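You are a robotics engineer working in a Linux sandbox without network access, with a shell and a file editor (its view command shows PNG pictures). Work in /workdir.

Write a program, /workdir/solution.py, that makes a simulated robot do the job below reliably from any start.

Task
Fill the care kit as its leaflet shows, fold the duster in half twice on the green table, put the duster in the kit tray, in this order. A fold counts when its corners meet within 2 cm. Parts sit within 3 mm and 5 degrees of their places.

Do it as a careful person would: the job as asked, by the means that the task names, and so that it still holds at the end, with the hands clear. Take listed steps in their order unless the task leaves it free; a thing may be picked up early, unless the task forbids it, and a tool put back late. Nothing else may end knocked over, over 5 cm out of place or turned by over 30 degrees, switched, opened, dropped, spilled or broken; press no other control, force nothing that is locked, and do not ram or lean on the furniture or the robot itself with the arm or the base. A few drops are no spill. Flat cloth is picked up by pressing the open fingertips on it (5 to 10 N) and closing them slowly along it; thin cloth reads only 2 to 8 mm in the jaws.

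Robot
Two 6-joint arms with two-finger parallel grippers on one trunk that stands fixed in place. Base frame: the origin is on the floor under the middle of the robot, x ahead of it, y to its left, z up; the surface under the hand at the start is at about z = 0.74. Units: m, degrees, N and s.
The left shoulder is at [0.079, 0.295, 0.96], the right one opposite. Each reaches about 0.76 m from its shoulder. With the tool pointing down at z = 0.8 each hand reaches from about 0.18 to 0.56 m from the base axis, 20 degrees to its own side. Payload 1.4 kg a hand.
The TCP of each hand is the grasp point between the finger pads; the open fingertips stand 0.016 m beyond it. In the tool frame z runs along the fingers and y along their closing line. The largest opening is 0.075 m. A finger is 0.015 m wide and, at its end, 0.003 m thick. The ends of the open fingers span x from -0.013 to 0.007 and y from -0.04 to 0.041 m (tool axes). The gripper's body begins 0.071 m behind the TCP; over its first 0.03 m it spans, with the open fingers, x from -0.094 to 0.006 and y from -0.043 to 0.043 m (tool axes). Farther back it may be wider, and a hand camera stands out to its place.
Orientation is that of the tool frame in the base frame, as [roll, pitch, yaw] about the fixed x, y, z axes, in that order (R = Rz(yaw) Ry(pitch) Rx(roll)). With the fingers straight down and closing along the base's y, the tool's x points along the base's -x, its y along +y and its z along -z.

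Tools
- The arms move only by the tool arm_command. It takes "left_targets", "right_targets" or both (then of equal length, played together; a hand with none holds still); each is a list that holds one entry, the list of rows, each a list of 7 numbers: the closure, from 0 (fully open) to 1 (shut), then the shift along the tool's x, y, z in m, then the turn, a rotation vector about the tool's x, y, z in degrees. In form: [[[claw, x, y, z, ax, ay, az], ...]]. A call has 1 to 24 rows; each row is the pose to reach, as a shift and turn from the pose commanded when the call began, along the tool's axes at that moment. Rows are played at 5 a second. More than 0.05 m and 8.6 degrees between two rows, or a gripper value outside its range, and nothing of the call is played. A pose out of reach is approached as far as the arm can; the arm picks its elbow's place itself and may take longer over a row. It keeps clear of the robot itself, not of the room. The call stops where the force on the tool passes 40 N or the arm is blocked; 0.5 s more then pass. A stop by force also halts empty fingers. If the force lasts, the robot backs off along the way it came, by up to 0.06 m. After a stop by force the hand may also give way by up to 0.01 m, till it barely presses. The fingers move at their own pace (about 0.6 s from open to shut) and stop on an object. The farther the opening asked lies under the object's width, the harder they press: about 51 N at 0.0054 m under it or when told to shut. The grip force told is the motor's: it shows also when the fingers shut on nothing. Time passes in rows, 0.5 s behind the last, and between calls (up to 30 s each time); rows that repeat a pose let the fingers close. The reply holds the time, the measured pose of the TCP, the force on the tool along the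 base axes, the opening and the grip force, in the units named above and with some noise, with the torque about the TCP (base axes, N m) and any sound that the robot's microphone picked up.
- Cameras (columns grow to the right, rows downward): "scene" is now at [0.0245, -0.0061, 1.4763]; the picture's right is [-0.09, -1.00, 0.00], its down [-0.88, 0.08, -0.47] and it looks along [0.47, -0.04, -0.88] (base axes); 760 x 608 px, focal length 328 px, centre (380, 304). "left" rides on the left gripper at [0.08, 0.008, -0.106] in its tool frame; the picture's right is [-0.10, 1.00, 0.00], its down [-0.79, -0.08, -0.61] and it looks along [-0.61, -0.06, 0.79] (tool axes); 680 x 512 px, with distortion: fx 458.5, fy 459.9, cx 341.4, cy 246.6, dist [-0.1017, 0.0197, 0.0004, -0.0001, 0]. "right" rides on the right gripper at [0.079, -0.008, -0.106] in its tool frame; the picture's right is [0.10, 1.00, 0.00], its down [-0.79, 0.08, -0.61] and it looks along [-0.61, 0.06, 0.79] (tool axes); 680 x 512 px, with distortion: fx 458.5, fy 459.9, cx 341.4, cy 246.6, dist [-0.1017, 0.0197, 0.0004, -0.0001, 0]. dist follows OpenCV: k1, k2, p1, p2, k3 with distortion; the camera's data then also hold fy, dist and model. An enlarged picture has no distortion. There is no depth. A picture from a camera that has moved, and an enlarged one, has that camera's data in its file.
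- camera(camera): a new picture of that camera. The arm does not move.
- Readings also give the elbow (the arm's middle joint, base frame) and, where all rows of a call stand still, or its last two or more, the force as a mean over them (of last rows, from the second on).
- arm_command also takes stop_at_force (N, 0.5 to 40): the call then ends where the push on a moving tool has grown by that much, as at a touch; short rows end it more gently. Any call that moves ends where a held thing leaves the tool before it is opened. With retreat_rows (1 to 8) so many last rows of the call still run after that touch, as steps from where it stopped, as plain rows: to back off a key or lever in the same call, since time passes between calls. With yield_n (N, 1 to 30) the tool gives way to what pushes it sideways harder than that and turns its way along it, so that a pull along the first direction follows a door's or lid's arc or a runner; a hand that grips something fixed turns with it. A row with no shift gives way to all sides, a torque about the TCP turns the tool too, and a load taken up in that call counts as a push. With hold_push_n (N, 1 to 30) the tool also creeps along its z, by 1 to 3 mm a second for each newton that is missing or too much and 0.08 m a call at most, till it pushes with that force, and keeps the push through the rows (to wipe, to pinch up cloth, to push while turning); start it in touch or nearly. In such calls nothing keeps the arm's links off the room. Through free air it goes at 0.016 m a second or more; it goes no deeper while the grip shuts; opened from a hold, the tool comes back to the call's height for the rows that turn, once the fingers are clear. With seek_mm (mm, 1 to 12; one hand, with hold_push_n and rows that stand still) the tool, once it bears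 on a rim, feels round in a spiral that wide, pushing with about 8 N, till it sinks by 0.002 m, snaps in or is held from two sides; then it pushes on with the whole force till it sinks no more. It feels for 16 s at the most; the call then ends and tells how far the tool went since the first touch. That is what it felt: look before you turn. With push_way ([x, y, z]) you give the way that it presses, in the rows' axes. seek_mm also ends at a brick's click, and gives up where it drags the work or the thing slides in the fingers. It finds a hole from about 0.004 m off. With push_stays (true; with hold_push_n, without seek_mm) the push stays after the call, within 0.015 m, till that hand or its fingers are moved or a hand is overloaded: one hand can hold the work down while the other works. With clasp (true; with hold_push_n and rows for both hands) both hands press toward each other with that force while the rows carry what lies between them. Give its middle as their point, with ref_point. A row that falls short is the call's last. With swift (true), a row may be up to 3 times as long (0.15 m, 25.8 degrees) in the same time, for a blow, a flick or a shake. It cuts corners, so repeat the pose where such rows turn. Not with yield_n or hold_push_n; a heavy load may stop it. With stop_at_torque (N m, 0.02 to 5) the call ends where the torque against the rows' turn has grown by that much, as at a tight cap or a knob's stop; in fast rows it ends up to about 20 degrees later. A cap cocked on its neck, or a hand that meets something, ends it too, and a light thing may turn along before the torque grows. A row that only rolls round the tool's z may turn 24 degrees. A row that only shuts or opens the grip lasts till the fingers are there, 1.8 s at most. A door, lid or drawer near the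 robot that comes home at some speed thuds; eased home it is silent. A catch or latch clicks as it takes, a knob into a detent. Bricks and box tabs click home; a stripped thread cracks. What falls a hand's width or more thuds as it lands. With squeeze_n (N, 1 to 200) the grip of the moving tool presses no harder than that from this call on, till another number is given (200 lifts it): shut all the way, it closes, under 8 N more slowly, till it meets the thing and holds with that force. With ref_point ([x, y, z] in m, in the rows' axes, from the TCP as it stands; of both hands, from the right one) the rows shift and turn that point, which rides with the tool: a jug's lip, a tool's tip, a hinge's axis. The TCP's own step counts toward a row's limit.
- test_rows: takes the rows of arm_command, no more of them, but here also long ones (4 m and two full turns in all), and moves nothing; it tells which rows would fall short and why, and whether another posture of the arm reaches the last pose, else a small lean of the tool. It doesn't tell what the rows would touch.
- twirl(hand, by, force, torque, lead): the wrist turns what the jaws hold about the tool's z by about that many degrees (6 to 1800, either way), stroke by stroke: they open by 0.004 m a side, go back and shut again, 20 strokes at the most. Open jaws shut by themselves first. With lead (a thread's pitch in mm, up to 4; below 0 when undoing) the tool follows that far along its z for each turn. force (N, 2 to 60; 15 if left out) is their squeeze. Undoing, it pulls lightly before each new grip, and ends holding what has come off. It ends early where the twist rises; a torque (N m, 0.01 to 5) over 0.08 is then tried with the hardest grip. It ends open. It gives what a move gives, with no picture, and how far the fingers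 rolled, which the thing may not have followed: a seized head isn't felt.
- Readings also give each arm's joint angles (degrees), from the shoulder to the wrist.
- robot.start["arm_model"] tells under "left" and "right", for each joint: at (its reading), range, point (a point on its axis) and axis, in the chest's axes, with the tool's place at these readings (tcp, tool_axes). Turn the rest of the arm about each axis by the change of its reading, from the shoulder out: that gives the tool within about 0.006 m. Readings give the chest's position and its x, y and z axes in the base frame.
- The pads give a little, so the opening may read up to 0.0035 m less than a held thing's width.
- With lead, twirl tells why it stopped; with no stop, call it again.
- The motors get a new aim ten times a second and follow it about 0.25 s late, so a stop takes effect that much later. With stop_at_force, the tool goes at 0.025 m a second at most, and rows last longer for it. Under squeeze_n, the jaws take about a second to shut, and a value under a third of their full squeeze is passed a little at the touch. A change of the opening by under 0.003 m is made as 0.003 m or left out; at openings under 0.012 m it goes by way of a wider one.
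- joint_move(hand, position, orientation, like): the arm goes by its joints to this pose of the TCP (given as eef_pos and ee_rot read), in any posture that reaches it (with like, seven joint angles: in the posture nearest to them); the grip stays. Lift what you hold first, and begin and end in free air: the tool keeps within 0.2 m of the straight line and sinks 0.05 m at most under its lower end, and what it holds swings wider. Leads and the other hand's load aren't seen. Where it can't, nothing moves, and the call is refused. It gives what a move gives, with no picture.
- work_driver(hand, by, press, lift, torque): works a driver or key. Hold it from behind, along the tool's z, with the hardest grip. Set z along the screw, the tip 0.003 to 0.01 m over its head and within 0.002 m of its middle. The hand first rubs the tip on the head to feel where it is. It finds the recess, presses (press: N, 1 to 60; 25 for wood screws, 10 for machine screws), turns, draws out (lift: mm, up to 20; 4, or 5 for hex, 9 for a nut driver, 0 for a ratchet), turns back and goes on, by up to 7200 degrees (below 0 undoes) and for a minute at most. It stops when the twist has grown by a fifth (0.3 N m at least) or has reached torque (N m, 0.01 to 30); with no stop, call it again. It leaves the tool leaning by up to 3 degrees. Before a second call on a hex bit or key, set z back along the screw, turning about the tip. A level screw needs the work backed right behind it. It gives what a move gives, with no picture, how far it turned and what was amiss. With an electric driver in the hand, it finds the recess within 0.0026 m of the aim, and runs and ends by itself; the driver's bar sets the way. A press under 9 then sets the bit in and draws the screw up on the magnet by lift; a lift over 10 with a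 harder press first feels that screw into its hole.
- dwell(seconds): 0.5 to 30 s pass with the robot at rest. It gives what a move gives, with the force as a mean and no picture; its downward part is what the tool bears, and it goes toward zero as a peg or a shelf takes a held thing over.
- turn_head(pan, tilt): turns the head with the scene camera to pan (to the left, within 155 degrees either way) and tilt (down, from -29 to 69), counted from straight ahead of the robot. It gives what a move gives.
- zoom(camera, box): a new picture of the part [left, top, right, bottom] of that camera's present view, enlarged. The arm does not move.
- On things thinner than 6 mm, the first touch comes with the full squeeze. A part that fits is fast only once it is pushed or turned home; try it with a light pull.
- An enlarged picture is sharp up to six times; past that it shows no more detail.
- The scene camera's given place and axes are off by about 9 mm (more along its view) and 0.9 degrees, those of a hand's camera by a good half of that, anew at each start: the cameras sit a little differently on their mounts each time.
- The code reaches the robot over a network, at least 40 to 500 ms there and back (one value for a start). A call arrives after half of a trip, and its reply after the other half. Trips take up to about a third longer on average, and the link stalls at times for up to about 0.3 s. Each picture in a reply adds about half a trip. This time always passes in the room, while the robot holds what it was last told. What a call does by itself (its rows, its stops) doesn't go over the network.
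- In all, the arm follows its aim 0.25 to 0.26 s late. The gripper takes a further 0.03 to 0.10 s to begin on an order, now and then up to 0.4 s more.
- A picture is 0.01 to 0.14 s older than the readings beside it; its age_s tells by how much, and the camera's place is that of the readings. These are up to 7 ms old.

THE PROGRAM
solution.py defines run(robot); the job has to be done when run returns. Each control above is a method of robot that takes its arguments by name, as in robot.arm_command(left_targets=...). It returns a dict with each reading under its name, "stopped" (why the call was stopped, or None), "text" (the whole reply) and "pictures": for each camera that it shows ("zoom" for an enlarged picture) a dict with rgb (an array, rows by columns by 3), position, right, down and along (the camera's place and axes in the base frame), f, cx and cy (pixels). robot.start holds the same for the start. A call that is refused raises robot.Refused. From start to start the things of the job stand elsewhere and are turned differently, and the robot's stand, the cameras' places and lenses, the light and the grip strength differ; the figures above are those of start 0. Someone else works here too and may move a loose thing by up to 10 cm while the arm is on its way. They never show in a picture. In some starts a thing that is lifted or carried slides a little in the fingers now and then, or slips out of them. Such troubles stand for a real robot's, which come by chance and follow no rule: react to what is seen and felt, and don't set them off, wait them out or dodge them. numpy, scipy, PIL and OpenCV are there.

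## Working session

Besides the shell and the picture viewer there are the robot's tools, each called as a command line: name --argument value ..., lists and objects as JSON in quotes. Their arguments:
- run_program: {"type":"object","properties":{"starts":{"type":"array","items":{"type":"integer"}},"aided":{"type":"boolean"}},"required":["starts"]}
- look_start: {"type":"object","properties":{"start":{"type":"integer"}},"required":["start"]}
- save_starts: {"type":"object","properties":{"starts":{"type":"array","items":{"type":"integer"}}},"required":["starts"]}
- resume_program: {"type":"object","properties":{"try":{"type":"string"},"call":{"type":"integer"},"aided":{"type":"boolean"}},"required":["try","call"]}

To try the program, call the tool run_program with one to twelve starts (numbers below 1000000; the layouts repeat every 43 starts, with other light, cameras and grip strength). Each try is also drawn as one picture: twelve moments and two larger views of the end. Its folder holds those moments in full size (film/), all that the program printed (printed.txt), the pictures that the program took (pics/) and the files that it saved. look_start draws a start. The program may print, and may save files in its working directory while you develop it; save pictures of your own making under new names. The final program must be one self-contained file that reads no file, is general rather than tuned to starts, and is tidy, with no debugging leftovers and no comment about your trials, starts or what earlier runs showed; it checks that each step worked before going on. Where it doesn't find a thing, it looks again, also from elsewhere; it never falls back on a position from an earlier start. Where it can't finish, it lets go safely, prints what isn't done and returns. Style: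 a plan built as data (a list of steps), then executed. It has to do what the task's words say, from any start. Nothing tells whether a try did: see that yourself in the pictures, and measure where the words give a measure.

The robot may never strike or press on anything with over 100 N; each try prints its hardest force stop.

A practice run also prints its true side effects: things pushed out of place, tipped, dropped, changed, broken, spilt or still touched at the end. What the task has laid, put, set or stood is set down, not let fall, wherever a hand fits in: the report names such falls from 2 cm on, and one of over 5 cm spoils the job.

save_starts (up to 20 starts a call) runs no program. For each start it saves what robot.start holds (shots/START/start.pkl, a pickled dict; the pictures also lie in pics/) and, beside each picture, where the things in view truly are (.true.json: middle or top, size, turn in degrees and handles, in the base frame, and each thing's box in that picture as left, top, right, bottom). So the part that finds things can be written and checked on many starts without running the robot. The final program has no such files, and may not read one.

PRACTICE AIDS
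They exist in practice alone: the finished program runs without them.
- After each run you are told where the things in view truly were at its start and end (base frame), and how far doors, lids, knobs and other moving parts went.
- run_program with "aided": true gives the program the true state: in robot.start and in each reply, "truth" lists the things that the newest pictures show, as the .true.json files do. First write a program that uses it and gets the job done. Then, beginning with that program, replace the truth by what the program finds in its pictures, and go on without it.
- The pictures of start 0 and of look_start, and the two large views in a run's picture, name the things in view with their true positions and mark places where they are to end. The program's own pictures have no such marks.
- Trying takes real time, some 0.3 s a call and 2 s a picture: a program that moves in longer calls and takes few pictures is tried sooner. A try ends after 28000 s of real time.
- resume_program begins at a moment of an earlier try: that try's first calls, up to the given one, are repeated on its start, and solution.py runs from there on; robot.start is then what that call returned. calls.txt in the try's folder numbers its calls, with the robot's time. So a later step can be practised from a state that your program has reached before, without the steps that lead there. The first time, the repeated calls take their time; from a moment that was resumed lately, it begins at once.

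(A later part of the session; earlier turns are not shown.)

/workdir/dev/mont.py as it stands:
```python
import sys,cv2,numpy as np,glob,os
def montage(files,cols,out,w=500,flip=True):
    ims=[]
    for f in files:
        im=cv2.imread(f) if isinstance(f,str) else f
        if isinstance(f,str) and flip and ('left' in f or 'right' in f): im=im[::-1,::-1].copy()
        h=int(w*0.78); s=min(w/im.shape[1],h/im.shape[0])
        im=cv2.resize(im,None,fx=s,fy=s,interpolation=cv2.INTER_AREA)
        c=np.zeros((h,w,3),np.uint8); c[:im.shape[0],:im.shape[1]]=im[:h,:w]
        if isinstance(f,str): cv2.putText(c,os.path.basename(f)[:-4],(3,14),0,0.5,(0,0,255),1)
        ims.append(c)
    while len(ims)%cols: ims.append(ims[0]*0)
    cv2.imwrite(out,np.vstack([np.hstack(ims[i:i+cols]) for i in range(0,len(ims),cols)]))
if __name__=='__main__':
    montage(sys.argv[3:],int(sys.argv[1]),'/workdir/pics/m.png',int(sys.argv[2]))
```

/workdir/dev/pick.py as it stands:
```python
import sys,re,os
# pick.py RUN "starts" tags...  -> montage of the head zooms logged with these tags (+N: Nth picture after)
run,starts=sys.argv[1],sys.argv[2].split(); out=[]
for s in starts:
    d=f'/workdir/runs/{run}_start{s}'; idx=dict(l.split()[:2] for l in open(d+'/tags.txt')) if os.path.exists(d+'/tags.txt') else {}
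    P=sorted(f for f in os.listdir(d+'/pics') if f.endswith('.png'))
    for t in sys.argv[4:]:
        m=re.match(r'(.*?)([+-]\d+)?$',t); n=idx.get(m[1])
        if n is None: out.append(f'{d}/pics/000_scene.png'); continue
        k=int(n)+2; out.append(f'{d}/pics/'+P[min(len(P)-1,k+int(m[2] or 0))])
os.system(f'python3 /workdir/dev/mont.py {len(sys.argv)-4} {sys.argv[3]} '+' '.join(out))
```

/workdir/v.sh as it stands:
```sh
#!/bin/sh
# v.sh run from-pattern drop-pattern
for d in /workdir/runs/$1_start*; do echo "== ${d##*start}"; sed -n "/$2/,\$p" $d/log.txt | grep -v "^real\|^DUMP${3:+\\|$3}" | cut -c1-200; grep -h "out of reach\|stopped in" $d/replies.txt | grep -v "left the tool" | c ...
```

```bash
cd /workdir && ./v.sh 044 VAR "^_\| shut"; python3 dev/pick.py 044 "0 10 28 8" 270 _rough _held _hanga _laida _TRAY
```

```text
== 0
VAR {} {} {}
 gath [21.0, -12.4, -17.7, 15.4] half 64.0
  flipped SPREAD 107.8 vs B1: T2 [0.9, 4.0] T3 [-33.9, -8.6, 9.0] B0 [-100.5, -29.7, 14.0]
  rough SPREAD 27.7 vs B1: T2 [0.9, 4.0] T3 [-14.8, -11.3, 17.0] B0 [-20.9, -8.4, 3.0]
 crease [-81.8, -83.2] half 54.4 far-crease 158.6 dir 4
 in [[1.9, 0.6, 1.1]] None
  half SPREAD 31.8 vs B1: T2 [-1.1, 4.0] T3 [-17.8, -14.3, 20.0] B0 [-20.8, -9.4, 5.0]
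   moved [-2.1, 3.0]
 in [[-5.8, -7.2, -1.4]] None
  held SPREAD 36.5 vs B1: T2 [-1.1, 4.0] T3 [-16.6, -22.3, 20.0] B0 [-18.7, -16.3, 5.0]
   moved [16.2, -12.7] [0.0, 0.0025] [(30, 50, 22, 50), (30, 45, 22, 50)]
  hang z [-147.0, -151.0, -151.0, -149.0] x [2.8, -21.4, -22.5, -24.1]
  plan [(30, 40, 22, 40), (30, 25, 22, 25), (30, 10, 22, 10), (30, 10, 22, 10), (30, 10, 22, 10), (30, 25, 22, 25), (30, 40, 22, 40), (30, 45, 22, 45)]
  laida SPREAD 33.4 vs B1: T2 [0.9, 3.0] T3 [-8.8, -13.2, 13.0] B0 [-22.3, 16.6, 6.0]
  opena SPREAD 33.1 vs B1: T2 [0.9, 3.0] T3 [-8.8, -13.2, 13.0] B0 [-21.3, 16.6, 6.0]
  again SPREAD 33.1 vs B1: T2 [0.9, 3.0] T3 [-9.8, -13.2, 12.0] B0 [-23.3, 16.6, 7.0]
 tray dy 10.0 rho 0
  hang z [-137.0, -151.0, -151.0, -140.0] x [16.0, -18.9, 28.2, 13.3]
  plan [(30, 40, 22, 40), (30, 25, 22, 25), (30, 10, 22, 10), (35, 35, 22, 10), (30, 40, 22, 10), (30, 25, 22, 25), (30, 40, 22, 25), (30, 40, 22, 20)]
  laidt SPREAD 61.1 vs B1: T2 [45.3, -16.2] T3 [7.3, -16.9, 15.0] B0 [-2.4, 22.0, 0.0]
  opent SPREAD 61.0 vs B1: T2 [45.3, -15.2] T3 [8.3, -15.9, 14.0] B0 [-1.4, 24.0, 0.0]
  TRAY SPREAD 61.7 vs B1: T2 [45.3, -15.2] T3 [8.3, -14.9, 14.0] B0 [-2.4, 24.0, 0.0]
  at [66.2, 20.6, 1.0]
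right hand out of reach, approached as far as the arm can: row 1 (row 1: joint 6 at its end (1 is at the shoulder); short by 0.006
== 10
VAR {} {'pinned': False} {}
 gath [17.2, -12.0, -16.0, 12.9] half 62.7
  flipped SPREAD 38.1 vs B1: T2 [-1.0, 4.0] T3 [-34.0, -3.2, 17.0] B0 [-36.0, -6.2, 11.0]
  rough SPREAD 20.7 vs B1: T2 [-1.0, 4.0] T3 [-8.0, -5.1, 15.0] B0 [-8.9, -9.1, 15.0]
 crease [-80.1, -81.1] half 55.1 far-crease 158.5 dir 11
 in [[-0.3, 1.4, 0.1], [0.5, -4.0, 0.4]] None
  held SPREAD 21.7 vs B1: T2 [-0.0, 2.0] T3 [-11.9, -8.1, 16.0] B0 [-15.0, -5.1, 13.0]
   moved [31.0, 1.2] [0.0019, 0.0026] [(30, 50, 22, 50), (30, 45, 22, 50)]
  hang z [-133.0, -151.0, -151.0, -146.0] x [16.8, -18.3, -16.3, 1.9]
  plan [(30, 40, 22, 40), (30, 25, 22, 25), (30, 10, 22, 10), (30, 10, 22, 10), (30, 10, 22, 10), (30, 25, 22, 25), (30, 40, 22, 40), (30, 45, 22, 45)]
  laida SPREAD 61.1 vs B1: T2 [54.0, -6.6] T3 [51.1, -19.7, 27.0] B0 [44.0, 5.3, 18.0]
  opena SPREAD 61.1 vs B1: T2 [54.0, -6.6] T3 [52.1, -19.7, 25.0] B0 [45.0, 5.3, 16.0]
  again SPREAD 61.1 vs B1: T2 [54.0, -6.6] T3 [52.1, -19.7, 25.0] B0 [46.0, 5.3, 16.0]
 tray dy 10.0 rho 0
  hang z [-135.0, -150.0, -151.0, -151.0] x [25.3, -42.6, 7.4, 7.5]
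  plan [(30, 40, 22, 40), (30, 25, 22, 25), (30, 10, 22, 10), (30, 40, 22, 10), (30, 35, 22, 10), (30, 25, 22, 25), (30, 40, 22, 40), (30, 45, 22, 35)]
  laidt SPREAD 75.4 vs B1: T2 [74.9, 8.5] T3 [71.1, -7.5, 5.0] B0 [59.8, 27.4, 2.0]
  opent SPREAD 75.4 vs B1: T2 [74.9, 8.5] T3 [72.1, -7.5, 4.0] B0 [62.8, 26.4, 2.0]
  TRAY SPREAD 75.4 vs B1: T2 [74.9, 8.5] T3 [72.1, -7.5, 4.0] B0 [62.8, 26.4, 4.0]
  at [19.5, 40.2, 0.0]
right hand out of reach, approached as far as the arm can: row 3 (row 3: joint 6 at its end (1 is at the shoulder); short by 0.011
== 14
VAR {'a0': 0.004, 'w': 0.052, 'grip': 0.052} {} {}
 gath [10.1, -8.8, -15.0, 17.1] half 59.5
  flipped SPREAD 264.6 vs B1: T2 [0.0, 3.0] T3 [-63.0, -5.0, 5.0] B0 [-192.1, -178.9, 0.0]
  rough SPREAD 266.8 vs B1: T2 [0.0, 2.0] T3 [-62.0, 0.0, 10.0] B0 [-196.1, -178.9, 0.0]
 crease [-81.2, -88.5] half 61.0 far-crease 141.9 dir -14
 in [[-1.0, 0.4, -1.0]] None
  half SPREAD 251.2 vs B1: T2 [0.0, 2.0] T3 [-62.0, -1.0, 11.0] B0 [-171.1, -182.0, 0.0]
   moved [-1.0, 1.0]
 in [[1.1, 0.3, 2.3]] None
  held SPREAD 251.2 vs B1: T2 [0.0, 2.0] T3 [-62.0, 0.0, 11.0] B0 [-171.1, -182.0, 0.0]
   moved [-1.0, 1.0] [0.0, 0.0019] [(30, 50, 22, 50), (30, 45, 22, 50)]
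  hang z [6.0, -151.0, -150.0, -123.0] x [-24.0, -23.0, -21.0, -61.0]
  plan [(30, 40, 22, 40), (30, 25, 22, 25), (30, 10, 22, 10), (30, 10, 22, 15), (30, 10, 22, 15), (30, 25, 22, 25), (30, 40, 22, 40), (30, 45, 22, 45)]
  laida SPREAD 243.5 vs B1: T2 [-1.0, 1.0] T3 [-57.0, -28.0, 8.0] B0 [-152.1, -190.0, 0.0]
  opena SPREAD 246.8 vs B1: T2 [0.0, 1.0] T3 [-57.0, -28.0, 8.0] B0 [-155.1, -191.0, 0.0]
  again SPREAD 241.8 vs B1: T2 [-1.0, 1.0] T3 [-57.0, -28.0, 8.0] B0 [-148.1, -191.0, 0.0]
 tray dy 10.0 rho 0
  hang z [-1.0, -123.0, -156.0, -137.0] x [-23.1, -17.0, 59.0, 27.0]
  plan [(30, 40, 22, 40), (30, 25, 22, 25), (30, 10, 22, 10), (30, 45, 22, 10), (30, 45, 22, 10), (30, 25, 22, 25), (30, 40, 22, 40), (30, 45, 22, 45)]
  laidt SPREAD 324.7 vs B1: T2 [82.0, -5.0] T3 [38.0, -45.0, -17.0] B0 [-146.1, -236.0, -31.0]
  opent SPREAD 325.4 vs B1: T2 [82.0, -5.0] T3 [38.0, -45.0, -17.0] B0 [-148.1, -235.0, -31.0]
  TRAY SPREAD 336.3 vs B1: T2 [82.0, -5.0] T3 [38.0, -45.0, -17.0] B0 [-166.1, -232.0, -31.0]
  at [75.0, 140.0, 32.0]
== 28
VAR {'a0': 0.004, 'w': 0.052, 'grip': 0.052} {} {'shake': 1}
 gath [34.3, -13.7, -15.7, 30.5] half 57.3
  flipped SPREAD 66.3 vs B1: T2 [1.0, 2.0] T3 [-58.0, -5.9, 13.0] B0 [-65.0, -1.9, 6.0]
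  rough SPREAD 67.1 vs B1: T2 [2.0, 2.0] T3 [-41.0, 1.1, 16.0] B0 [-65.0, 0.1, 4.0]
 crease [-80.9, -83.1] half 53.9 far-crease 158.5 dir 6
 in [[0.7, 2.0, 3.3]] None
  half SPREAD 68.3 vs B1: T2 [2.0, 2.0] T3 [-21.0, -9.0, 16.0] B0 [-66.0, -0.9, 7.0]
   moved [-1.0, 8.0]
 in [[-3.5, -6.7, -0.2]] None
  held SPREAD 62.5 vs B1: T2 [1.0, 2.0] T3 [-22.0, -9.0, 16.0] B0 [-61.0, -3.9, 6.0]
   moved [20.0, -1.0] [0.0, 0.002] [(30, 50, 22, 50), (30, 45, 22, 50)]
  hang z [-151.0, -151.0, -151.0, -150.0] x [6.2, -23.8, -0.8, -4.8]
  plan [(30, 40, 22, 40), (30, 25, 22, 25), (30, 10, 22, 10), (30, 10, 22, 10), (30, 10, 22, 10), (30, 25, 22, 25), (30, 40, 22, 40), (30, 45, 22, 45)]
  laida SPREAD 41.2 vs B1: T2 [24.0, -15.0] T3 [11.9, -37.0, 7.0] B0 [14.9, -37.0, 10.0]
  opena SPREAD 41.1 vs B1: T2 [24.0, -15.0] T3 [12.9, -37.0, 6.0] B0 [15.9, -37.0, 8.0]
  again SPREAD 41.3 vs B1: T2 [24.0, -15.0] T3 [12.9, -37.0, 6.0] B0 [15.9, -37.0, 9.0]
 tray dy 10.0 rho 0
  hang z [-151.0, -151.0, -151.0, -150.0] x [8.6, -40.4, -11.4, -8.4]
  plan [(30, 40, 22, 40), (30, 25, 22, 25), (30, 10, 22, 10), (30, 40, 22, 10), (35, 30, 22, 10), (30, 25, 22, 25), (30, 40, 22, 35), (30, 45, 22, 30)]
  laidt SPREAD 49.7 vs B1: T2 [33.0, -7.1] T3 [32.0, -15.1, 4.0] B0 [5.0, 24.0, 19.0]
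  opent SPREAD 46.8 vs B1: T2 [33.0, -6.1] T3 [31.0, -12.1, 3.0] B0 [5.0, 25.0, 15.0]
  TRAY SPREAD 46.8 vs B1: T2 [33.0, -6.1] T3 [31.0, -12.1, 3.0] B0 [5.0, 25.0, 15.0]
  at [47.6, 25.2, 1.0]
right hand out of reach, approached as far as the arm can: row 1 (row 1: joint 6 at its end (1 is at the shoulder); short by 0.02 
== 29
VAR {} {'pinned': False, 'reach': 0.022} {'drag': 0.06}
 gath [31.7, -6.6, -6.6, 26.5] half 58.5
  flipped SPREAD 52.2 vs B1: T2 [-3.1, 8.0] T3 [-44.0, 0.5, 28.0] B0 [-45.0, 1.5, 14.0]
  rough SPREAD 18.2 vs B1: T2 [-3.1, 7.0] T3 [-6.0, 3.9, 8.0] B0 [-15.1, 4.8, 9.0]
 crease [-82.4, -79.3] half 48.0 far-crease 148.8 dir 3
 in [[-36.8, 28.1, -6.4], [-28.2, 5.1, 11.4]] stopped in row 3 (left hand): the force on the too
  held SPREAD 18.2 vs B1: T2 [-3.1, 7.0] T3 [-6.0, 3.9, 8.0] B0 [-15.1, 4.8, 9.0]
   moved [0.0, 0.0] [0.0429, 0.0432] [(30, 50, 22, 50), (30, 45, 22, 45)]
  hang z [-143.0, -151.0, -151.0, -143.0] x [-48.1, -34.0, -37.1, -40.1]
  plan [(30, 40, 22, 40), (30, 25, 22, 25), (30, 10, 22, 10), (30, 25, 22, 20), (30, 25, 22, 20), (30, 25, 22, 25), (30, 40, 22, 40), (30, 45, 22, 45)]
  laida SPREAD 30.5 vs B1: T2 [-5.1, 6.9] T3 [-8.9, -5.1, 6.0] B0 [-28.1, 7.7, 9.0]
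  opena SPREAD 30.3 vs B1: T2 [-4.1, 7.0] T3 [-8.9, -10.1, 6.0] B0 [-29.0, 3.7, 8.0]
  again SPREAD 30.3 vs B1: T2 [-5.1, 6.9] T3 [-9.9, -10.1, 6.0] B0 [-29.0, 3.7, 8.0]
 tray dy 10.0 rho 0
  hang z [-148.0, -156.0, -156.0, -150.0] x [-60.1, -31.1, -36.2, -41.0]
  plan [(30, 40, 22, 40), (30, 25, 22, 25), (30, 10, 22, 10), (45, 60, 22, 15), (45, 60, 22, 10), (30, 50, 22, 25), (30, 40, 22, 40), (30, 45, 22, 45)]
  laidt SPREAD 30.3 vs B1: T2 [-5.1, 6.9] T3 [-9.9, -10.1, 6.0] B0 [-29.0, 3.7, 8.0]
  opent SPREAD 30.3 vs B1: T2 [-5.1, 6.9] T3 [-9.9, -10.1, 6.0] B0 [-29.0, 3.7, 8.0]
  TRAY SPREAD 30.3 vs B1: T2 [-5.1, 6.9] T3 [-9.9, -10.1, 6.0] B0 [-29.0, 3.7, 8.0]
  at [53.9, 357.9, -4.0]
stopped in row 2 (right hand): the force on the tool passed its limit at 40 N (the readings are from after the stop) (hand on the 
stopped in row 3 (right hand): the force on the tool passed its limit at 46 N (the readings are from after the stop) (hand on the 
stopped in row 3 (left hand): the force on the tool passed its limit at 53 N (the readings are from after the stop) (hand on the o
== 8
VAR {'a0': -0.003, 'w': 0.055, 'grip': 0.05} {} {'drag': 0.06}
 gath [32.4, -11.3, -13.2, 23.7] half 57.7
  flipped SPREAD 51.1 vs B1: T2 [-1.0, 2.0] T3 [-33.0, -0.8, 39.0] B0 [-41.9, 10.2, 14.0]
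  rough SPREAD 44.7 vs B1: T2 [-1.0, 2.0] T3 [-5.0, -2.0, 2.0] B0 [-40.9, 11.2, 14.0]
 crease [-81.7, -79.9] half 54.0 far-crease 155.8 dir -1
 in [[1.2, 0.2, 3.2]] None
  half SPREAD 63.8 vs B1: T2 [-1.0, 1.0] T3 [-5.0, -3.0, 2.0] B0 [-63.0, 8.3, 6.0]
   moved [-2.0, 5.0]
 in [[-6.4, -9.3, -0.6]] None
  held SPREAD 59.9 vs B1: T2 [-1.0, 2.0] T3 [-4.0, -9.0, 2.0] B0 [-59.0, 8.3, 7.0]
   moved [14.9, -15.1] [0.0, 0.0027] [(30, 50, 22, 50), (30, 45, 22, 45)]
  hang z [-151.0, -151.0, -151.0, -151.0] x [-24.1, -92.1, -76.1, -13.1]
  plan [(30, 40, 22, 40), (30, 25, 22, 25), (30, 10, 22, 10), (30, 10, 22, 10), (30, 10, 22, 10), (30, 25, 22, 25), (30, 40, 22, 40), (30, 45, 22, 45)]
  laida SPREAD 90.8 vs B1: T2 [22.0, -7.1] T3 [64.7, -62.3, 13.0] B0 [68.7, -47.4, 4.0]
  opena SPREAD 91.6 vs B1: T2 [23.0, -7.1] T3 [66.7, -62.4, 7.0] B0 [70.7, -47.4, 0.0]
  again SPREAD 90.8 vs B1: T2 [23.0, -7.1] T3 [66.7, -61.4, 6.0] B0 [69.8, -46.4, 0.0]
 tray dy 10.0 rho 0
  hang z [-151.0, -151.0, -151.0, -148.0] x [-7.3, -45.4, -21.4, 9.6]
  plan [(30, 40, 22, 40), (30, 25, 22, 25), (30, 10, 22, 10), (30, 45, 22, 10), (30, 40, 22, 10), (30, 25, 22, 25), (30, 40, 22, 35), (30, 35, 22, 30)]
  laidt SPREAD 66.4 vs B1: T2 [33.9, -10.2] T3 [51.8, -35.3, 13.0] B0 [58.8, -29.3, 9.0]
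  opent SPREAD 68.1 vs B1: T2 [35.0, -9.2] T3 [54.8, -35.3, 11.0] B0 [61.8, -28.3, 2.0]
  TRAY SPREAD 67.7 vs B1: T2 [35.0, -9.2] T3 [54.8, -35.3, 11.0] B0 [61.9, -27.3, 2.0]
  at [38.7, 18.6, 2.0]
left hand out of reach, approached as far as the arm can: row 6 (row 6: the arm would meet the other arm; short by 0.024 m and 11.
right hand out of reach, approached as far as the arm can: row 1 (row 1: joint 6 at its end (1 is at the shoulder); short by 0.007
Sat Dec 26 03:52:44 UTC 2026
```

View /workdir/pics/m.png

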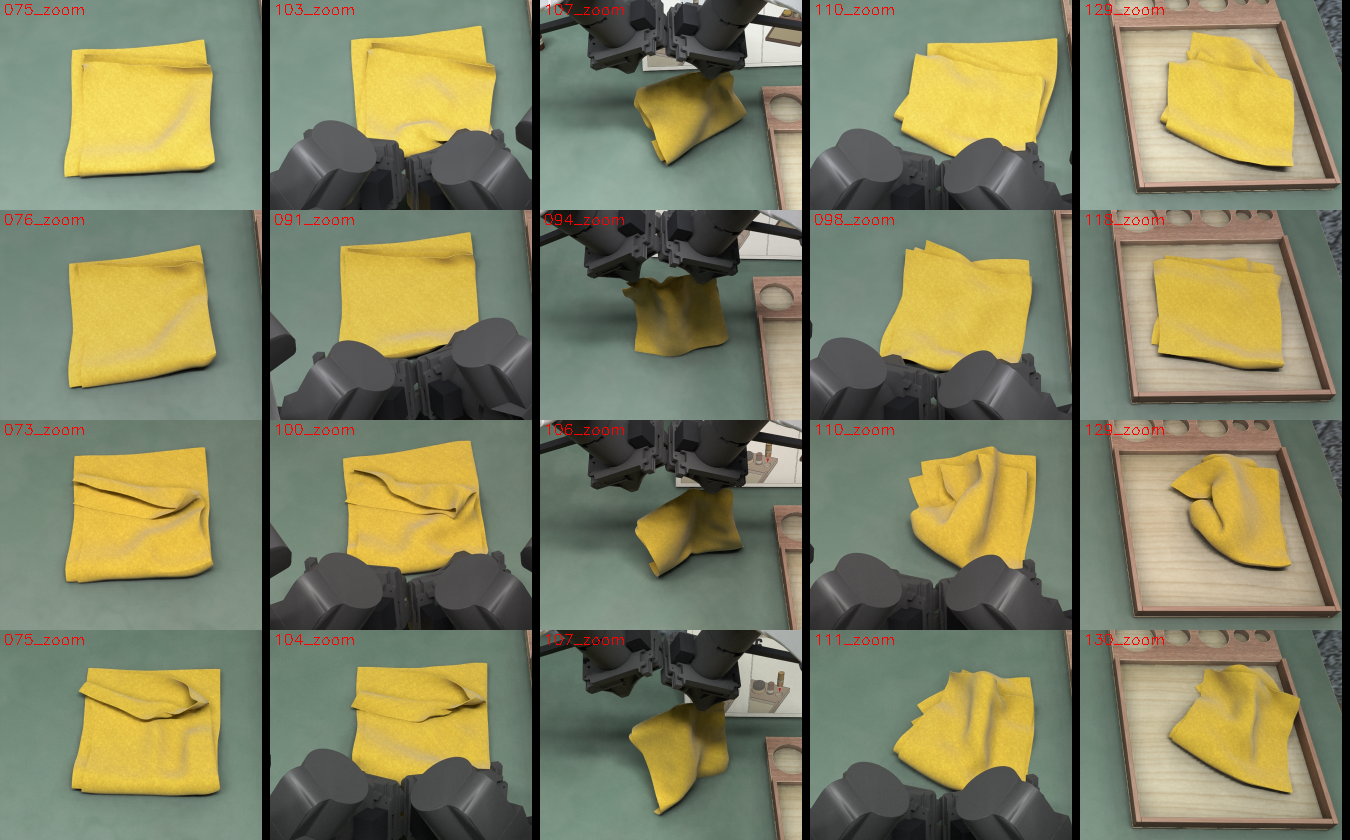

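```bash
cd /workdir
for r in 036 037 038 039 040; do for d in runs/${r}_start*; do [ -f $d/log.txt ] && echo "== $d $(grep VAR $d/log.txt | cut -c1-90)" && grep -h "SPREAD\|^fold2\|^open " $d/log.txt | grep -v "dragged\|scooped\|put \|gripped" | cut -c1-130; done; done
```

```text
== runs/036_start0 VAR {} {}
  over SPREAD 129.8 far T-B [-1.1, 3.0] held T-B [2.1, -8.0] held-far [-78.2, -17.8]
  laid SPREAD 42.9 far T-B [-1.1, 3.0] held T-B [3.1, -7.9] held-far [-34.1, 5.9]
open [[460, 93, 9], [466, 78, 1], [465, 82, 2], [490, 74, 1]] top 0.788 open 0.27
  open SPREAD 36.1 far T-B [-1.1, 4.0] held T-B [29.3, -19.5] held-far [9.9, 3.2]
fold2 [[486, 112, 3], [476, 85, 1], [475, 87, 1], [504, 104, 1]] top 0.763 open 0.3
  END SPREAD 34.7 far T-B [-1.1, 3.0] held T-B [18.1, -7.7] held-far [20.1, 21.8]
  TRAY SPREAD 128.0 far T-B [26.9, 7.5] held T-B [-49.4, -36.8] held-far [89.8, -19.0]
== runs/036_start20 VAR {'sweep': 'direct', 'ts': 15, 'zs': 0.008} {'pin': True, 'gap': -0.001}
  over SPREAD 123.9 far T-B [0.0, 5.0] held T-B [-0.0, -6.0] held-far [-83.0, 7.9]
  laid SPREAD 31.8 far T-B [0.0, 5.0] held T-B [1.0, -7.0] held-far [-29.5, 2.1]
fold2 [[527, 59, 8], [512, 60, 1], [512, 65, 1], [532, 66, 11]] top 0.788 open 0.27
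  END SPREAD 23.2 far T-B [0.0, 5.0] held T-B [5.0, 7.0] held-far [17.5, -0.1]
  TRAY SPREAD 23.4 far T-B [0.0, 5.0] held T-B [6.0, 5.0] held-far [17.0, 1.9]
== runs/036_start26 VAR {'sweep': 'direct', 'ts': 0} {'reach': 0.035}
  over SPREAD 148.3 far T-B [-10.8, -20.1] held T-B [12.0, -3.9] held-far [47.5, 96.5]
  laid SPREAD 56.2 far T-B [-10.8, -21.1] held T-B [14.0, -1.8] held-far [-43.6, 13.0]
fold2 [[308, -18, 30], [385, -66, 16], [408, -85, 6], [311, -28, 13]] top 0.783 open 0.29
  END SPREAD 122.5 far T-B [23.2, -18.7] held T-B [3.1, -10.0] held-far [-86.6, 52.6]
  TRAY SPREAD 149.6 far T-B [2.0, -1.0] held T-B [-47.0, -96.5] held-far [-124.4, 33.2]
== runs/036_start28 VAR {'zs': 0.003, 'ts': -45} {'gap': -0.001, 'theta': 48}
  over SPREAD 123.1 far T-B [3.0, 2.0] held T-B [-0.0, -6.0] held-far [-85.5, -5.9]
  laid SPREAD 32.6 far T-B [3.0, 2.0] held T-B [-1.0, -7.0] held-far [-30.0, 3.5]
open [[452, 78, 7], [454, 75, 1], [457, 77, 2], [481, 72, 13]] top 0.787 open 0.27
  open SPREAD 30.2 far T-B [3.0, 2.0] held T-B [29.0, -6.0] held-far [11.0, -1.0]
fold2 [[509, 82, 7], [491, 72, 1], [494, 75, 1], [523, 74, 12]] top 0.767 open 0.27
  END SPREAD 33.9 far T-B [3.0, 3.0] held T-B [14.0, -8.0] held-far [23.5, 4.5]
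  TRAY SPREAD 114.8 far T-B [4.0, 1.0] held T-B [20.0, -16.0] held-far [75.9, -62.6]
== runs/036_start30 VAR {'zs': 0.009} {'pin': True, 'reach': 0.035, 'theta': 48}
  over SPREAD 184.0 far T-B [2.0, 1.0] held T-B [56.3, 106.3] held-far [-110.1, -62.2]
  laid SPREAD 133.4 far T-B [2.0, 1.0] held T-B [88.6, 69.5] held-far [-68.3, -34.4]
open [[336, 17, 8], [451, 78, 1], [454, 79, 2], [445, 84, 12]] top 0.774 open 0.27
  open SPREAD 133.9 far T-B [3.0, 1.0] held T-B [109.6, 66.7] held-far [-62.3, -27.9]
fold2 [[397, 46, 3], [509, 45, 1], [512, 45, 2], [508, 52, 10]] top 0.767 open 0.27
  END SPREAD 115.0 far T-B [3.0, 0.0] held T-B [111.0, 6.7] held-far [-58.0, 3.6]
  TRAY SPREAD 155.8 far T-B [2.0, -2.0] held T-B [-32.0, 3.8] held-far [104.6, -94.4]
== runs/036_start8 VAR {'ts': 0, 'ws': 0, 'zs': 0.006} {'pin': True}
  over SPREAD 136.1 far T-B [-6.0, 5.0] held T-B [6.0, -6.0] held-far [-89.0, -0.0]
  laid SPREAD 34.7 far T-B [-6.0, 5.0] held T-B [7.0, -6.0] held-far [-26.5, 0.6]
open [[420, 77, 15], [453, 70, 1], [447, 75, 1], [447, 61, 27]] top 0.777 open 0.26
  open SPREAD 36.5 far T-B [-6.0, 5.0] held T-B [26.9, -16.1] held-far [-16.5, -3.4]
fold2 [[492, 74, 4], [483, 74, 1], [476, 78, 2], [510, 70, 1]] top 0.78 open 0.26
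  END SPREAD 34.9 far T-B [-7.0, 4.0] held T-B [18.0, -4.1] held-far [21.5, -4.1]
  TRAY SPREAD 31.2 far T-B [-14.0, 7.1] held T-B [15.0, -6.1] held-far [16.6, 9.4]
== runs/037_start11 VAR {} {}
  laid SPREAD 50.6 far T-B [6.0, -1.1] held T-B [2.0, 3.0] held-far [-38.9, 14.3]
fold2 [[402, -9, 6], [464, -1, 1], [471, -4, 1], [426, -7, 25]] top 0.778 open 0.27
  END SPREAD 69.4 far T-B [7.0, -3.1] held T-B [24.0, 2.8] held-far [-53.5, -5.6]
== runs/037_start14 VAR {'ws': 0.012} {'force': 7}
  laid SPREAD 344.4 far T-B [73.1, 309.0] held T-B [125.1, 189.0] held-far [-69.0, -51.0]
fold2 [[357, -100, 9], [400, -103, 1], [494, 198, 1], [489, 47, 17]] top 0.776 open 0.46
  END SPREAD 328.1 far T-B [94.1, 301.0] held T-B [132.0, 147.0] held-far [-24.0, -74.0]
== runs/037_start22 VAR {'tilt': -20, 'ts': -20} {'frac': 0.65}
  laid SPREAD 317.1 far T-B [7.0, -1.1] held T-B [3.0, -1.0] held-far [-311.9, 10.7]
fold2 [[302, 123, 1], [614, 96, 1], [613, 94, 9], [335, 152, 1]] top 0.762 open 0.54
  END SPREAD 312.8 far T-B [-1.0, -2.0] held T-B [32.4, 29.6] held-far [-295.0, 42.5]
== runs/037_start3 VAR {'tilt': 10, 'ts': 20, 'zs': 0.005} {'w': 0.065}
  laid SPREAD 324.1 far T-B [3.0, 2.0] held T-B [1.1, -8.0] held-far [-320.2, 31.7]
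fold2 [[301, 94, 1], [620, 55, 1], [623, 56, 2], [302, 87, 2]] top 0.757 open 0.52
  END SPREAD 324.5 far T-B [3.0, 1.0] held T-B [1.0, -7.0] held-far [-320.3, 34.7]
== runs/037_start33 VAR {'again': 0.006} {'w': 0.038}
  laid SPREAD 56.0 far T-B [3.1, 6.0] held T-B [0.9, -8.0] held-far [-52.0, -0.5]
  swept SPREAD 28.1 far T-B [3.0, 5.0] held T-B [-3.1, -10.0] held-far [-8.1, -13.4]
fold2 [[605, 63, 13], [611, 69, 1], [617, 72, 2], [597, 58, 17]] top 0.783 open 0.27
  END SPREAD 28.7 far T-B [6.0, 2.9] held T-B [-8.0, -4.9] held-far [-13.1, -9.9]
== runs/037_start9 VAR {'zs': 0.005} {'w': 0.055}
  laid SPREAD 396.2 far T-B [128.8, 257.6] held T-B [63.9, 171.8] held-far [-284.3, 105.0]
fold2 [[296, 85, 1], [562, -84, 1], [680, 211, 1], [360, 254, 1]] top 0.764 open 0.82
  END SPREAD 403.6 far T-B [117.3, 294.5] held T-B [63.9, 168.8] held-far [-292.8, 105.9]
== runs/038_start0 VAR {} {}
  laid SPREAD 49.7 far T-B [-3.1, 4.9] held T-B [0.3, -15.0] held-far [-39.4, -3.7]
open [[317, 33, 4], [399, 40, 1], [397, 45, 1], [331, 37, 13]] top 0.777 open 0.23
  open SPREAD 82.3 far T-B [-2.1, 5.0] held T-B [13.9, 4.2] held-far [-73.9, -7.8]
fold2 [[332, 21, 5], [397, 61, 1], [393, 65, 1], [357, 36, 12]] top 0.774 open 0.24
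  END SPREAD 76.8 far T-B [-4.1, 3.9] held T-B [25.7, 15.4] held-far [-50.4, -34.4]
  TRAY SPREAD 137.8 far T-B [-4.9, -6.1] held T-B [45.9, 4.8] held-far [63.3, -107.9]
== runs/038_start10 VAR {} {'w': 0.055}
  laid SPREAD 55.8 far T-B [2.0, 2.0] held T-B [3.0, -1.0] held-far [-52.5, 3.2]
open [[425, 88, 21], [442, 99, 1], [443, 100, 2], [430, 91, 21]] top 0.784 open 0.26
  open SPREAD 28.8 far T-B [1.0, 1.0] held T-B [5.0, 3.0] held-far [-14.9, -10.1]
fold2 [[441, 91, 12], [442, 99, 1], [443, 101, 2], [443, 92, 13]] top 0.773 open 0.26
  END SPREAD 14.3 far T-B [1.0, 2.0] held T-B [2.0, 1.0] held-far [-0.4, -8.5]
  TRAY SPREAD 23.4 far T-B [4.0, 2.0] held T-B [-8.0, 6.9] held-far [5.1, -13.5]
== runs/038_start14 VAR {} {'w': 0.038}
  laid SPREAD 45.2 far T-B [0.0, 0.0] held T-B [2.0, -4.0] held-far [-43.0, 0.0]
open [[473, 97, 15], [476, 99, 1], [476, 100, 2], [487, 85, 13]] top 0.766 open 0.27
  open SPREAD 21.6 far T-B [0.0, 1.0] held T-B [14.0, -12.0] held-far [4.0, -8.5]
fold2 [[478, 99, 10], [475, 99, 1], [476, 100, 2], [486, 85, 14]] top 0.761 open 0.27
  END SPREAD 22.0 far T-B [1.0, 1.0] held T-B [8.0, -14.0] held-far [6.5, -7.5]
  TRAY SPREAD 234.8 far T-B [1.0, -0.0] held T-B [-23.0, 20.0] held-far [180.0, -125.1]
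== runs/038_start22 VAR {} {'w': 0.065}
  laid SPREAD 57.4 far T-B [-6.8, 13.1] held T-B [8.8, -17.1] held-far [-48.1, -4.4]
open [[347, 87, 6], [416, 93, 1], [411, 104, 1], [337, 87, 8]] top 0.773 open 0.27
  open SPREAD 79.6 far T-B [-4.9, 11.1] held T-B [-10.0, 0.1] held-far [-71.6, -11.6]
fold2 [[477, 62, 8], [476, 64, 1], [475, 75, 2], [497, 47, 1]] top 0.782 open 0.27
  END SPREAD 36.2 far T-B [-0.9, 11.0] held T-B [20.8, -15.3] held-far [11.8, -15.1]
  TRAY SPREAD 255.6 far T-B [2.1, 12.0] held T-B [0.2, 17.0] held-far [189.1, -158.8]
== runs/038_start29 VAR {'direct': True, 'ts': -15, 'zs': 0.006} {'frac': 0.65}
  laid SPREAD 48.5 far T-B [1.0, -1.0] held T-B [0.0, -2.0] held-far [-45.6, 6.0]
fold2 [[476, 49, 5], [523, 63, 1], [527, 63, 1], [476, 49, 7]] top 0.77 open 0.25
  END SPREAD 53.0 far T-B [4.0, 0.0] held T-B [0.0, 0.0] held-far [-48.8, -13.6]
  TRAY SPREAD 65.9 far T-B [20.0, -1.8] held T-B [8.0, -2.9] held-far [-43.4, 30.0]
== runs/038_start9 VAR {'direct': True, 'ts': -15, 'zs': 0.006} {'force': 7}
  laid SPREAD 55.6 far T-B [2.0, 0.0] held T-B [2.0, -4.0] held-far [-53.0, -3.7]
fold2 [[515, 159, 18], [529, 181, 1], [531, 181, 2], [523, 160, 21]] top 0.775 open 0.26
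  END SPREAD 31.6 far T-B [2.0, 0.0] held T-B [8.0, 1.1] held-far [-10.7, -21.6]
  TRAY SPREAD 264.3 far T-B [2.0, 2.0] held T-B [32.0, -3.6] held-far [156.5, -197.1]
== runs/039_start0 VAR {} {}
  laid SPREAD 53.6 far T-B [3.0, 0.1] held T-B [2.0, -1.0] held-far [-49.6, 6.7]
open [[380, 57, 12], [440, 59, 1], [443, 59, 2], [382, 50, 31]] top 0.78 open 0.28
  open SPREAD 68.0 far T-B [3.0, 0.1] held T-B [2.1, -7.0] held-far [-60.4, -5.5]
fold2 [[407, 60, 20], [440, 59, 1], [443, 59, 2], [412, 59, 18]] top 0.761 open 0.28
  END SPREAD 40.3 far T-B [3.0, 0.1] held T-B [5.0, -0.9] held-far [-32.0, 1.0]
  TRAY SPREAD 41.2 far T-B [3.0, 0.1] held T-B [7.0, -1.9] held-far [-32.0, -0.5]
== runs/039_start10 VAR {'static': 0, 'wo': 0.06} {'w': 0.042}
  laid SPREAD 42.6 far T-B [1.0, 3.0] held T-B [1.0, -5.0] held-far [-40.0, 1.7]
open [[439, 100, 14], [469, 104, 1], [470, 105, 2], [456, 89, 17]] top 0.784 open 0.27
  open SPREAD 33.6 far T-B [1.0, 1.0] held T-B [17.1, -10.9] held-far [-21.9, -10.1]
fold2 [[456, 94, 19], [469, 104, 1], [470, 106, 2], [463, 86, 17]] top 0.773 open 0.27
  END SPREAD 26.0 far T-B [1.0, 2.0] held T-B [7.1, -8.0] held-far [-9.9, -15.1]
  TRAY SPREAD 273.1 far T-B [2.0, 3.0] held T-B [-17.7, -39.1] held-far [161.3, -206.0]
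== runs/039_start14 VAR {'tilt': 0} {'step': 0.007}
== runs/039_start22 VAR {'tilt': -15, 'wo': 0.035} {'w': 0.06}
  laid SPREAD 322.1 far T-B [4.0, 2.0] held T-B [4.0, -3.0] held-far [-317.9, 9.3]
open [[229, 110, 1], [547, 99, 1], [551, 101, 2], [233, 107, 2]] top 0.756 open 0.51
  open SPREAD 322.1 far T-B [4.0, 2.0] held T-B [4.0, -3.0] held-far [-317.9, 9.3]
fold2 [[229, 110, 1], [547, 99, 1], [551, 101, 2], [233, 107, 2]] top 0.756 open 0.51
  END SPREAD 322.1 far T-B [4.0, 2.0] held T-B [4.0, -3.0] held-far [-317.9, 9.3]
  TRAY SPREAD 161.0 far T-B [5.3, 20.9] held T-B [13.8, -17.2] held-far [-124.6, 73.5]
== runs/039_start29 VAR {'static': -1, 'wo': 0.03} {'frac': 0.65}
== runs/039_start9 VAR {'zl': 0.02} {'force': 7}
== runs/040_start0 VAR {} {}
  laid SPREAD 55.5 far T-B [5.0, 1.1] held T-B [-0.9, -7.0] held-far [-51.1, 7.1]
open [[427, 92, 17], [447, 114, 1], [452, 114, 1], [429, 104, 17]] top 0.782 open 0.28
  open SPREAD 36.9 far T-B [5.0, 0.1] held T-B [1.8, 12.0] held-far [-21.2, -16.4]
fold2 [[458, 108, 13], [468, 124, 1], [473, 124, 1], [460, 98, 18]] top 0.776 open 0.28
  END SPREAD 33.7 far T-B [5.0, 0.1] held T-B [2.2, -10.0] held-far [-11.1, -21.2]
  hang SPREAD 223.0 far T-B [3.9, 3.1] held T-B [20.7, -38.7] held-far [79.8, -161.7]
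  TRAY SPREAD 231.8 far T-B [-0.0, 1.0] held T-B [-3.4, -34.1] held-far [116.1, -183.6]
== runs/040_start10 VAR {'static': 0, 'back': 0.012} {'w': 0.04}
  laid SPREAD 46.0 far T-B [2.0, 0.0] held T-B [1.0, -7.0] held-far [-42.5, 5.2]
open [[467, 129, 19], [475, 153, 1], [477, 151, 1], [472, 127, 16]] top 0.765 open 0.29
  open SPREAD 31.0 far T-B [2.0, -2.0] held T-B [5.0, -2.0] held-far [-6.3, -24.0]
fold2 [[489, 136, 16], [486, 159, 1], [489, 157, 1], [489, 132, 15]] top 0.763 open 0.27
  END SPREAD 30.6 far T-B [3.0, -2.0] held T-B [0.0, -4.0] held-far [1.7, -24.0]
  hang SPREAD 30.2 far T-B [3.0, -1.0] held T-B [10.1, -8.9] held-far [-2.4, -22.0]
  TRAY SPREAD 181.1 far T-B [2.0, 1.0] held T-B [-3.2, 25.0] held-far [120.3, -119.2]
== runs/040_start14 VAR {'force': 12, 'back': 0.035} {'theta': 50}
  laid SPREAD 43.5 far T-B [1.0, 2.0] held T-B [1.0, -5.0] held-far [-41.0, -4.5]
open [[494, 144, 18], [514, 163, 1], [515, 164, 2], [501, 145, 16]] top 0.773 open 0.27
  open SPREAD 33.1 far T-B [1.0, 1.0] held T-B [7.0, 1.0] held-far [-17.0, -19.0]
fold2 [[514, 156, 13], [525, 163, 1], [528, 163, 2], [516, 150, 13]] top 0.775 open 0.26
  END SPREAD 20.8 far T-B [3.0, -0.0] held T-B [2.0, -6.0] held-far [-11.5, -10.0]
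  hang SPREAD 20.5 far T-B [3.0, -0.0] held T-B [2.0, -2.0] held-far [-13.5, -11.0]
  TRAY SPREAD 25.2 far T-B [4.0, -5.0] held T-B [0.0, 5.0] held-far [-14.0, -13.0]
== runs/040_start22 VAR {'tilt': -35} {'extra': 0.03}
  laid SPREAD 126.8 far T-B [-6.8, 18.1] held T-B [88.4, 30.9] held-far [-75.8, -21.1]
open [[410, 155, 4], [448, 151, 1], [443, 166, 1], [430, 149, 12]] top 0.769 open 0.29
  open SPREAD 38.3 far T-B [-4.8, 15.1] held T-B [19.9, -6.2] held-far [-25.6, -6.2]
fold2 [[461, 157, 3], [490, 154, 1], [487, 167, 1], [475, 151, 12]] top 0.768 open 0.29
  END SPREAD 29.1 far T-B [-2.8, 13.0] held T-B [13.9, -5.2] held-far [-20.6, -6.8]
  hang SPREAD 21.9 far T-B [3.1, 8.0] held T-B [11.9, -8.1] held-far [-13.6, -5.8]
  TRAY SPREAD 27.2 far T-B [4.0, 2.0] held T-B [12.9, -8.2] held-far [-10.7, -19.9]
== runs/040_start29 VAR {'static': 0.6} {'frac': 0.65, 'reach': 0.03}
  laid SPREAD 52.9 far T-B [14.2, -13.8] held T-B [1.0, -3.0] held-far [-38.6, 6.0]
open [[517, 94, 11], [517, 121, 1], [531, 107, 2], [518, 103, 7]] top 0.78 open 0.27
  open SPREAD 28.8 far T-B [14.2, -13.8] held T-B [0.9, 9.0] held-far [-6.3, -15.6]
fold2 [[532, 111, 3], [535, 122, 1], [549, 111, 2], [536, 109, 3]] top 0.778 open 0.27
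  END SPREAD 17.8 far T-B [14.1, -10.8] held T-B [4.0, -2.0] held-far [-7.9, -6.6]
  hang SPREAD 22.5 far T-B [19.1, -11.8] held T-B [2.1, -5.0] held-far [-2.4, -9.5]
  TRAY SPREAD 30.7 far T-B [17.2, -19.8] held T-B [1.0, -1.0] held-far [-2.8, -19.5]
== runs/040_start9 VAR {'wo': 0.06} {'frac': 0.6}
  laid SPREAD 247.3 far T-B [6.0, -3.9] held T-B [169.4, 128.1] held-far [-121.6, -69.5]
open [[295, 70, 1], [504, 206, 1], [510, 202, 1], [485, 186, 5]] top 0.777 open 0.31
  open SPREAD 252.4 far T-B [6.0, -3.9] held T-B [190.6, 116.4] held-far [-117.1, -75.5]
fold2 [[299, 67, 1], [515, 200, 1], [520, 196, 1], [504, 191, 5]] top 0.773 open 0.31
  END SPREAD 256.1 far T-B [5.0, -3.9] held T-B [205.5, 123.6] held-far [-116.1, -69.0]
  hang SPREAD 203.7 far T-B [5.0, -3.9] held T-B [135.4, 128.7] held-far [-79.1, -72.5]
  TRAY SPREAD 273.1 far T-B [5.0, 0.1] held T-B [156.6, 37.0] held-far [93.8, -226.3]
```

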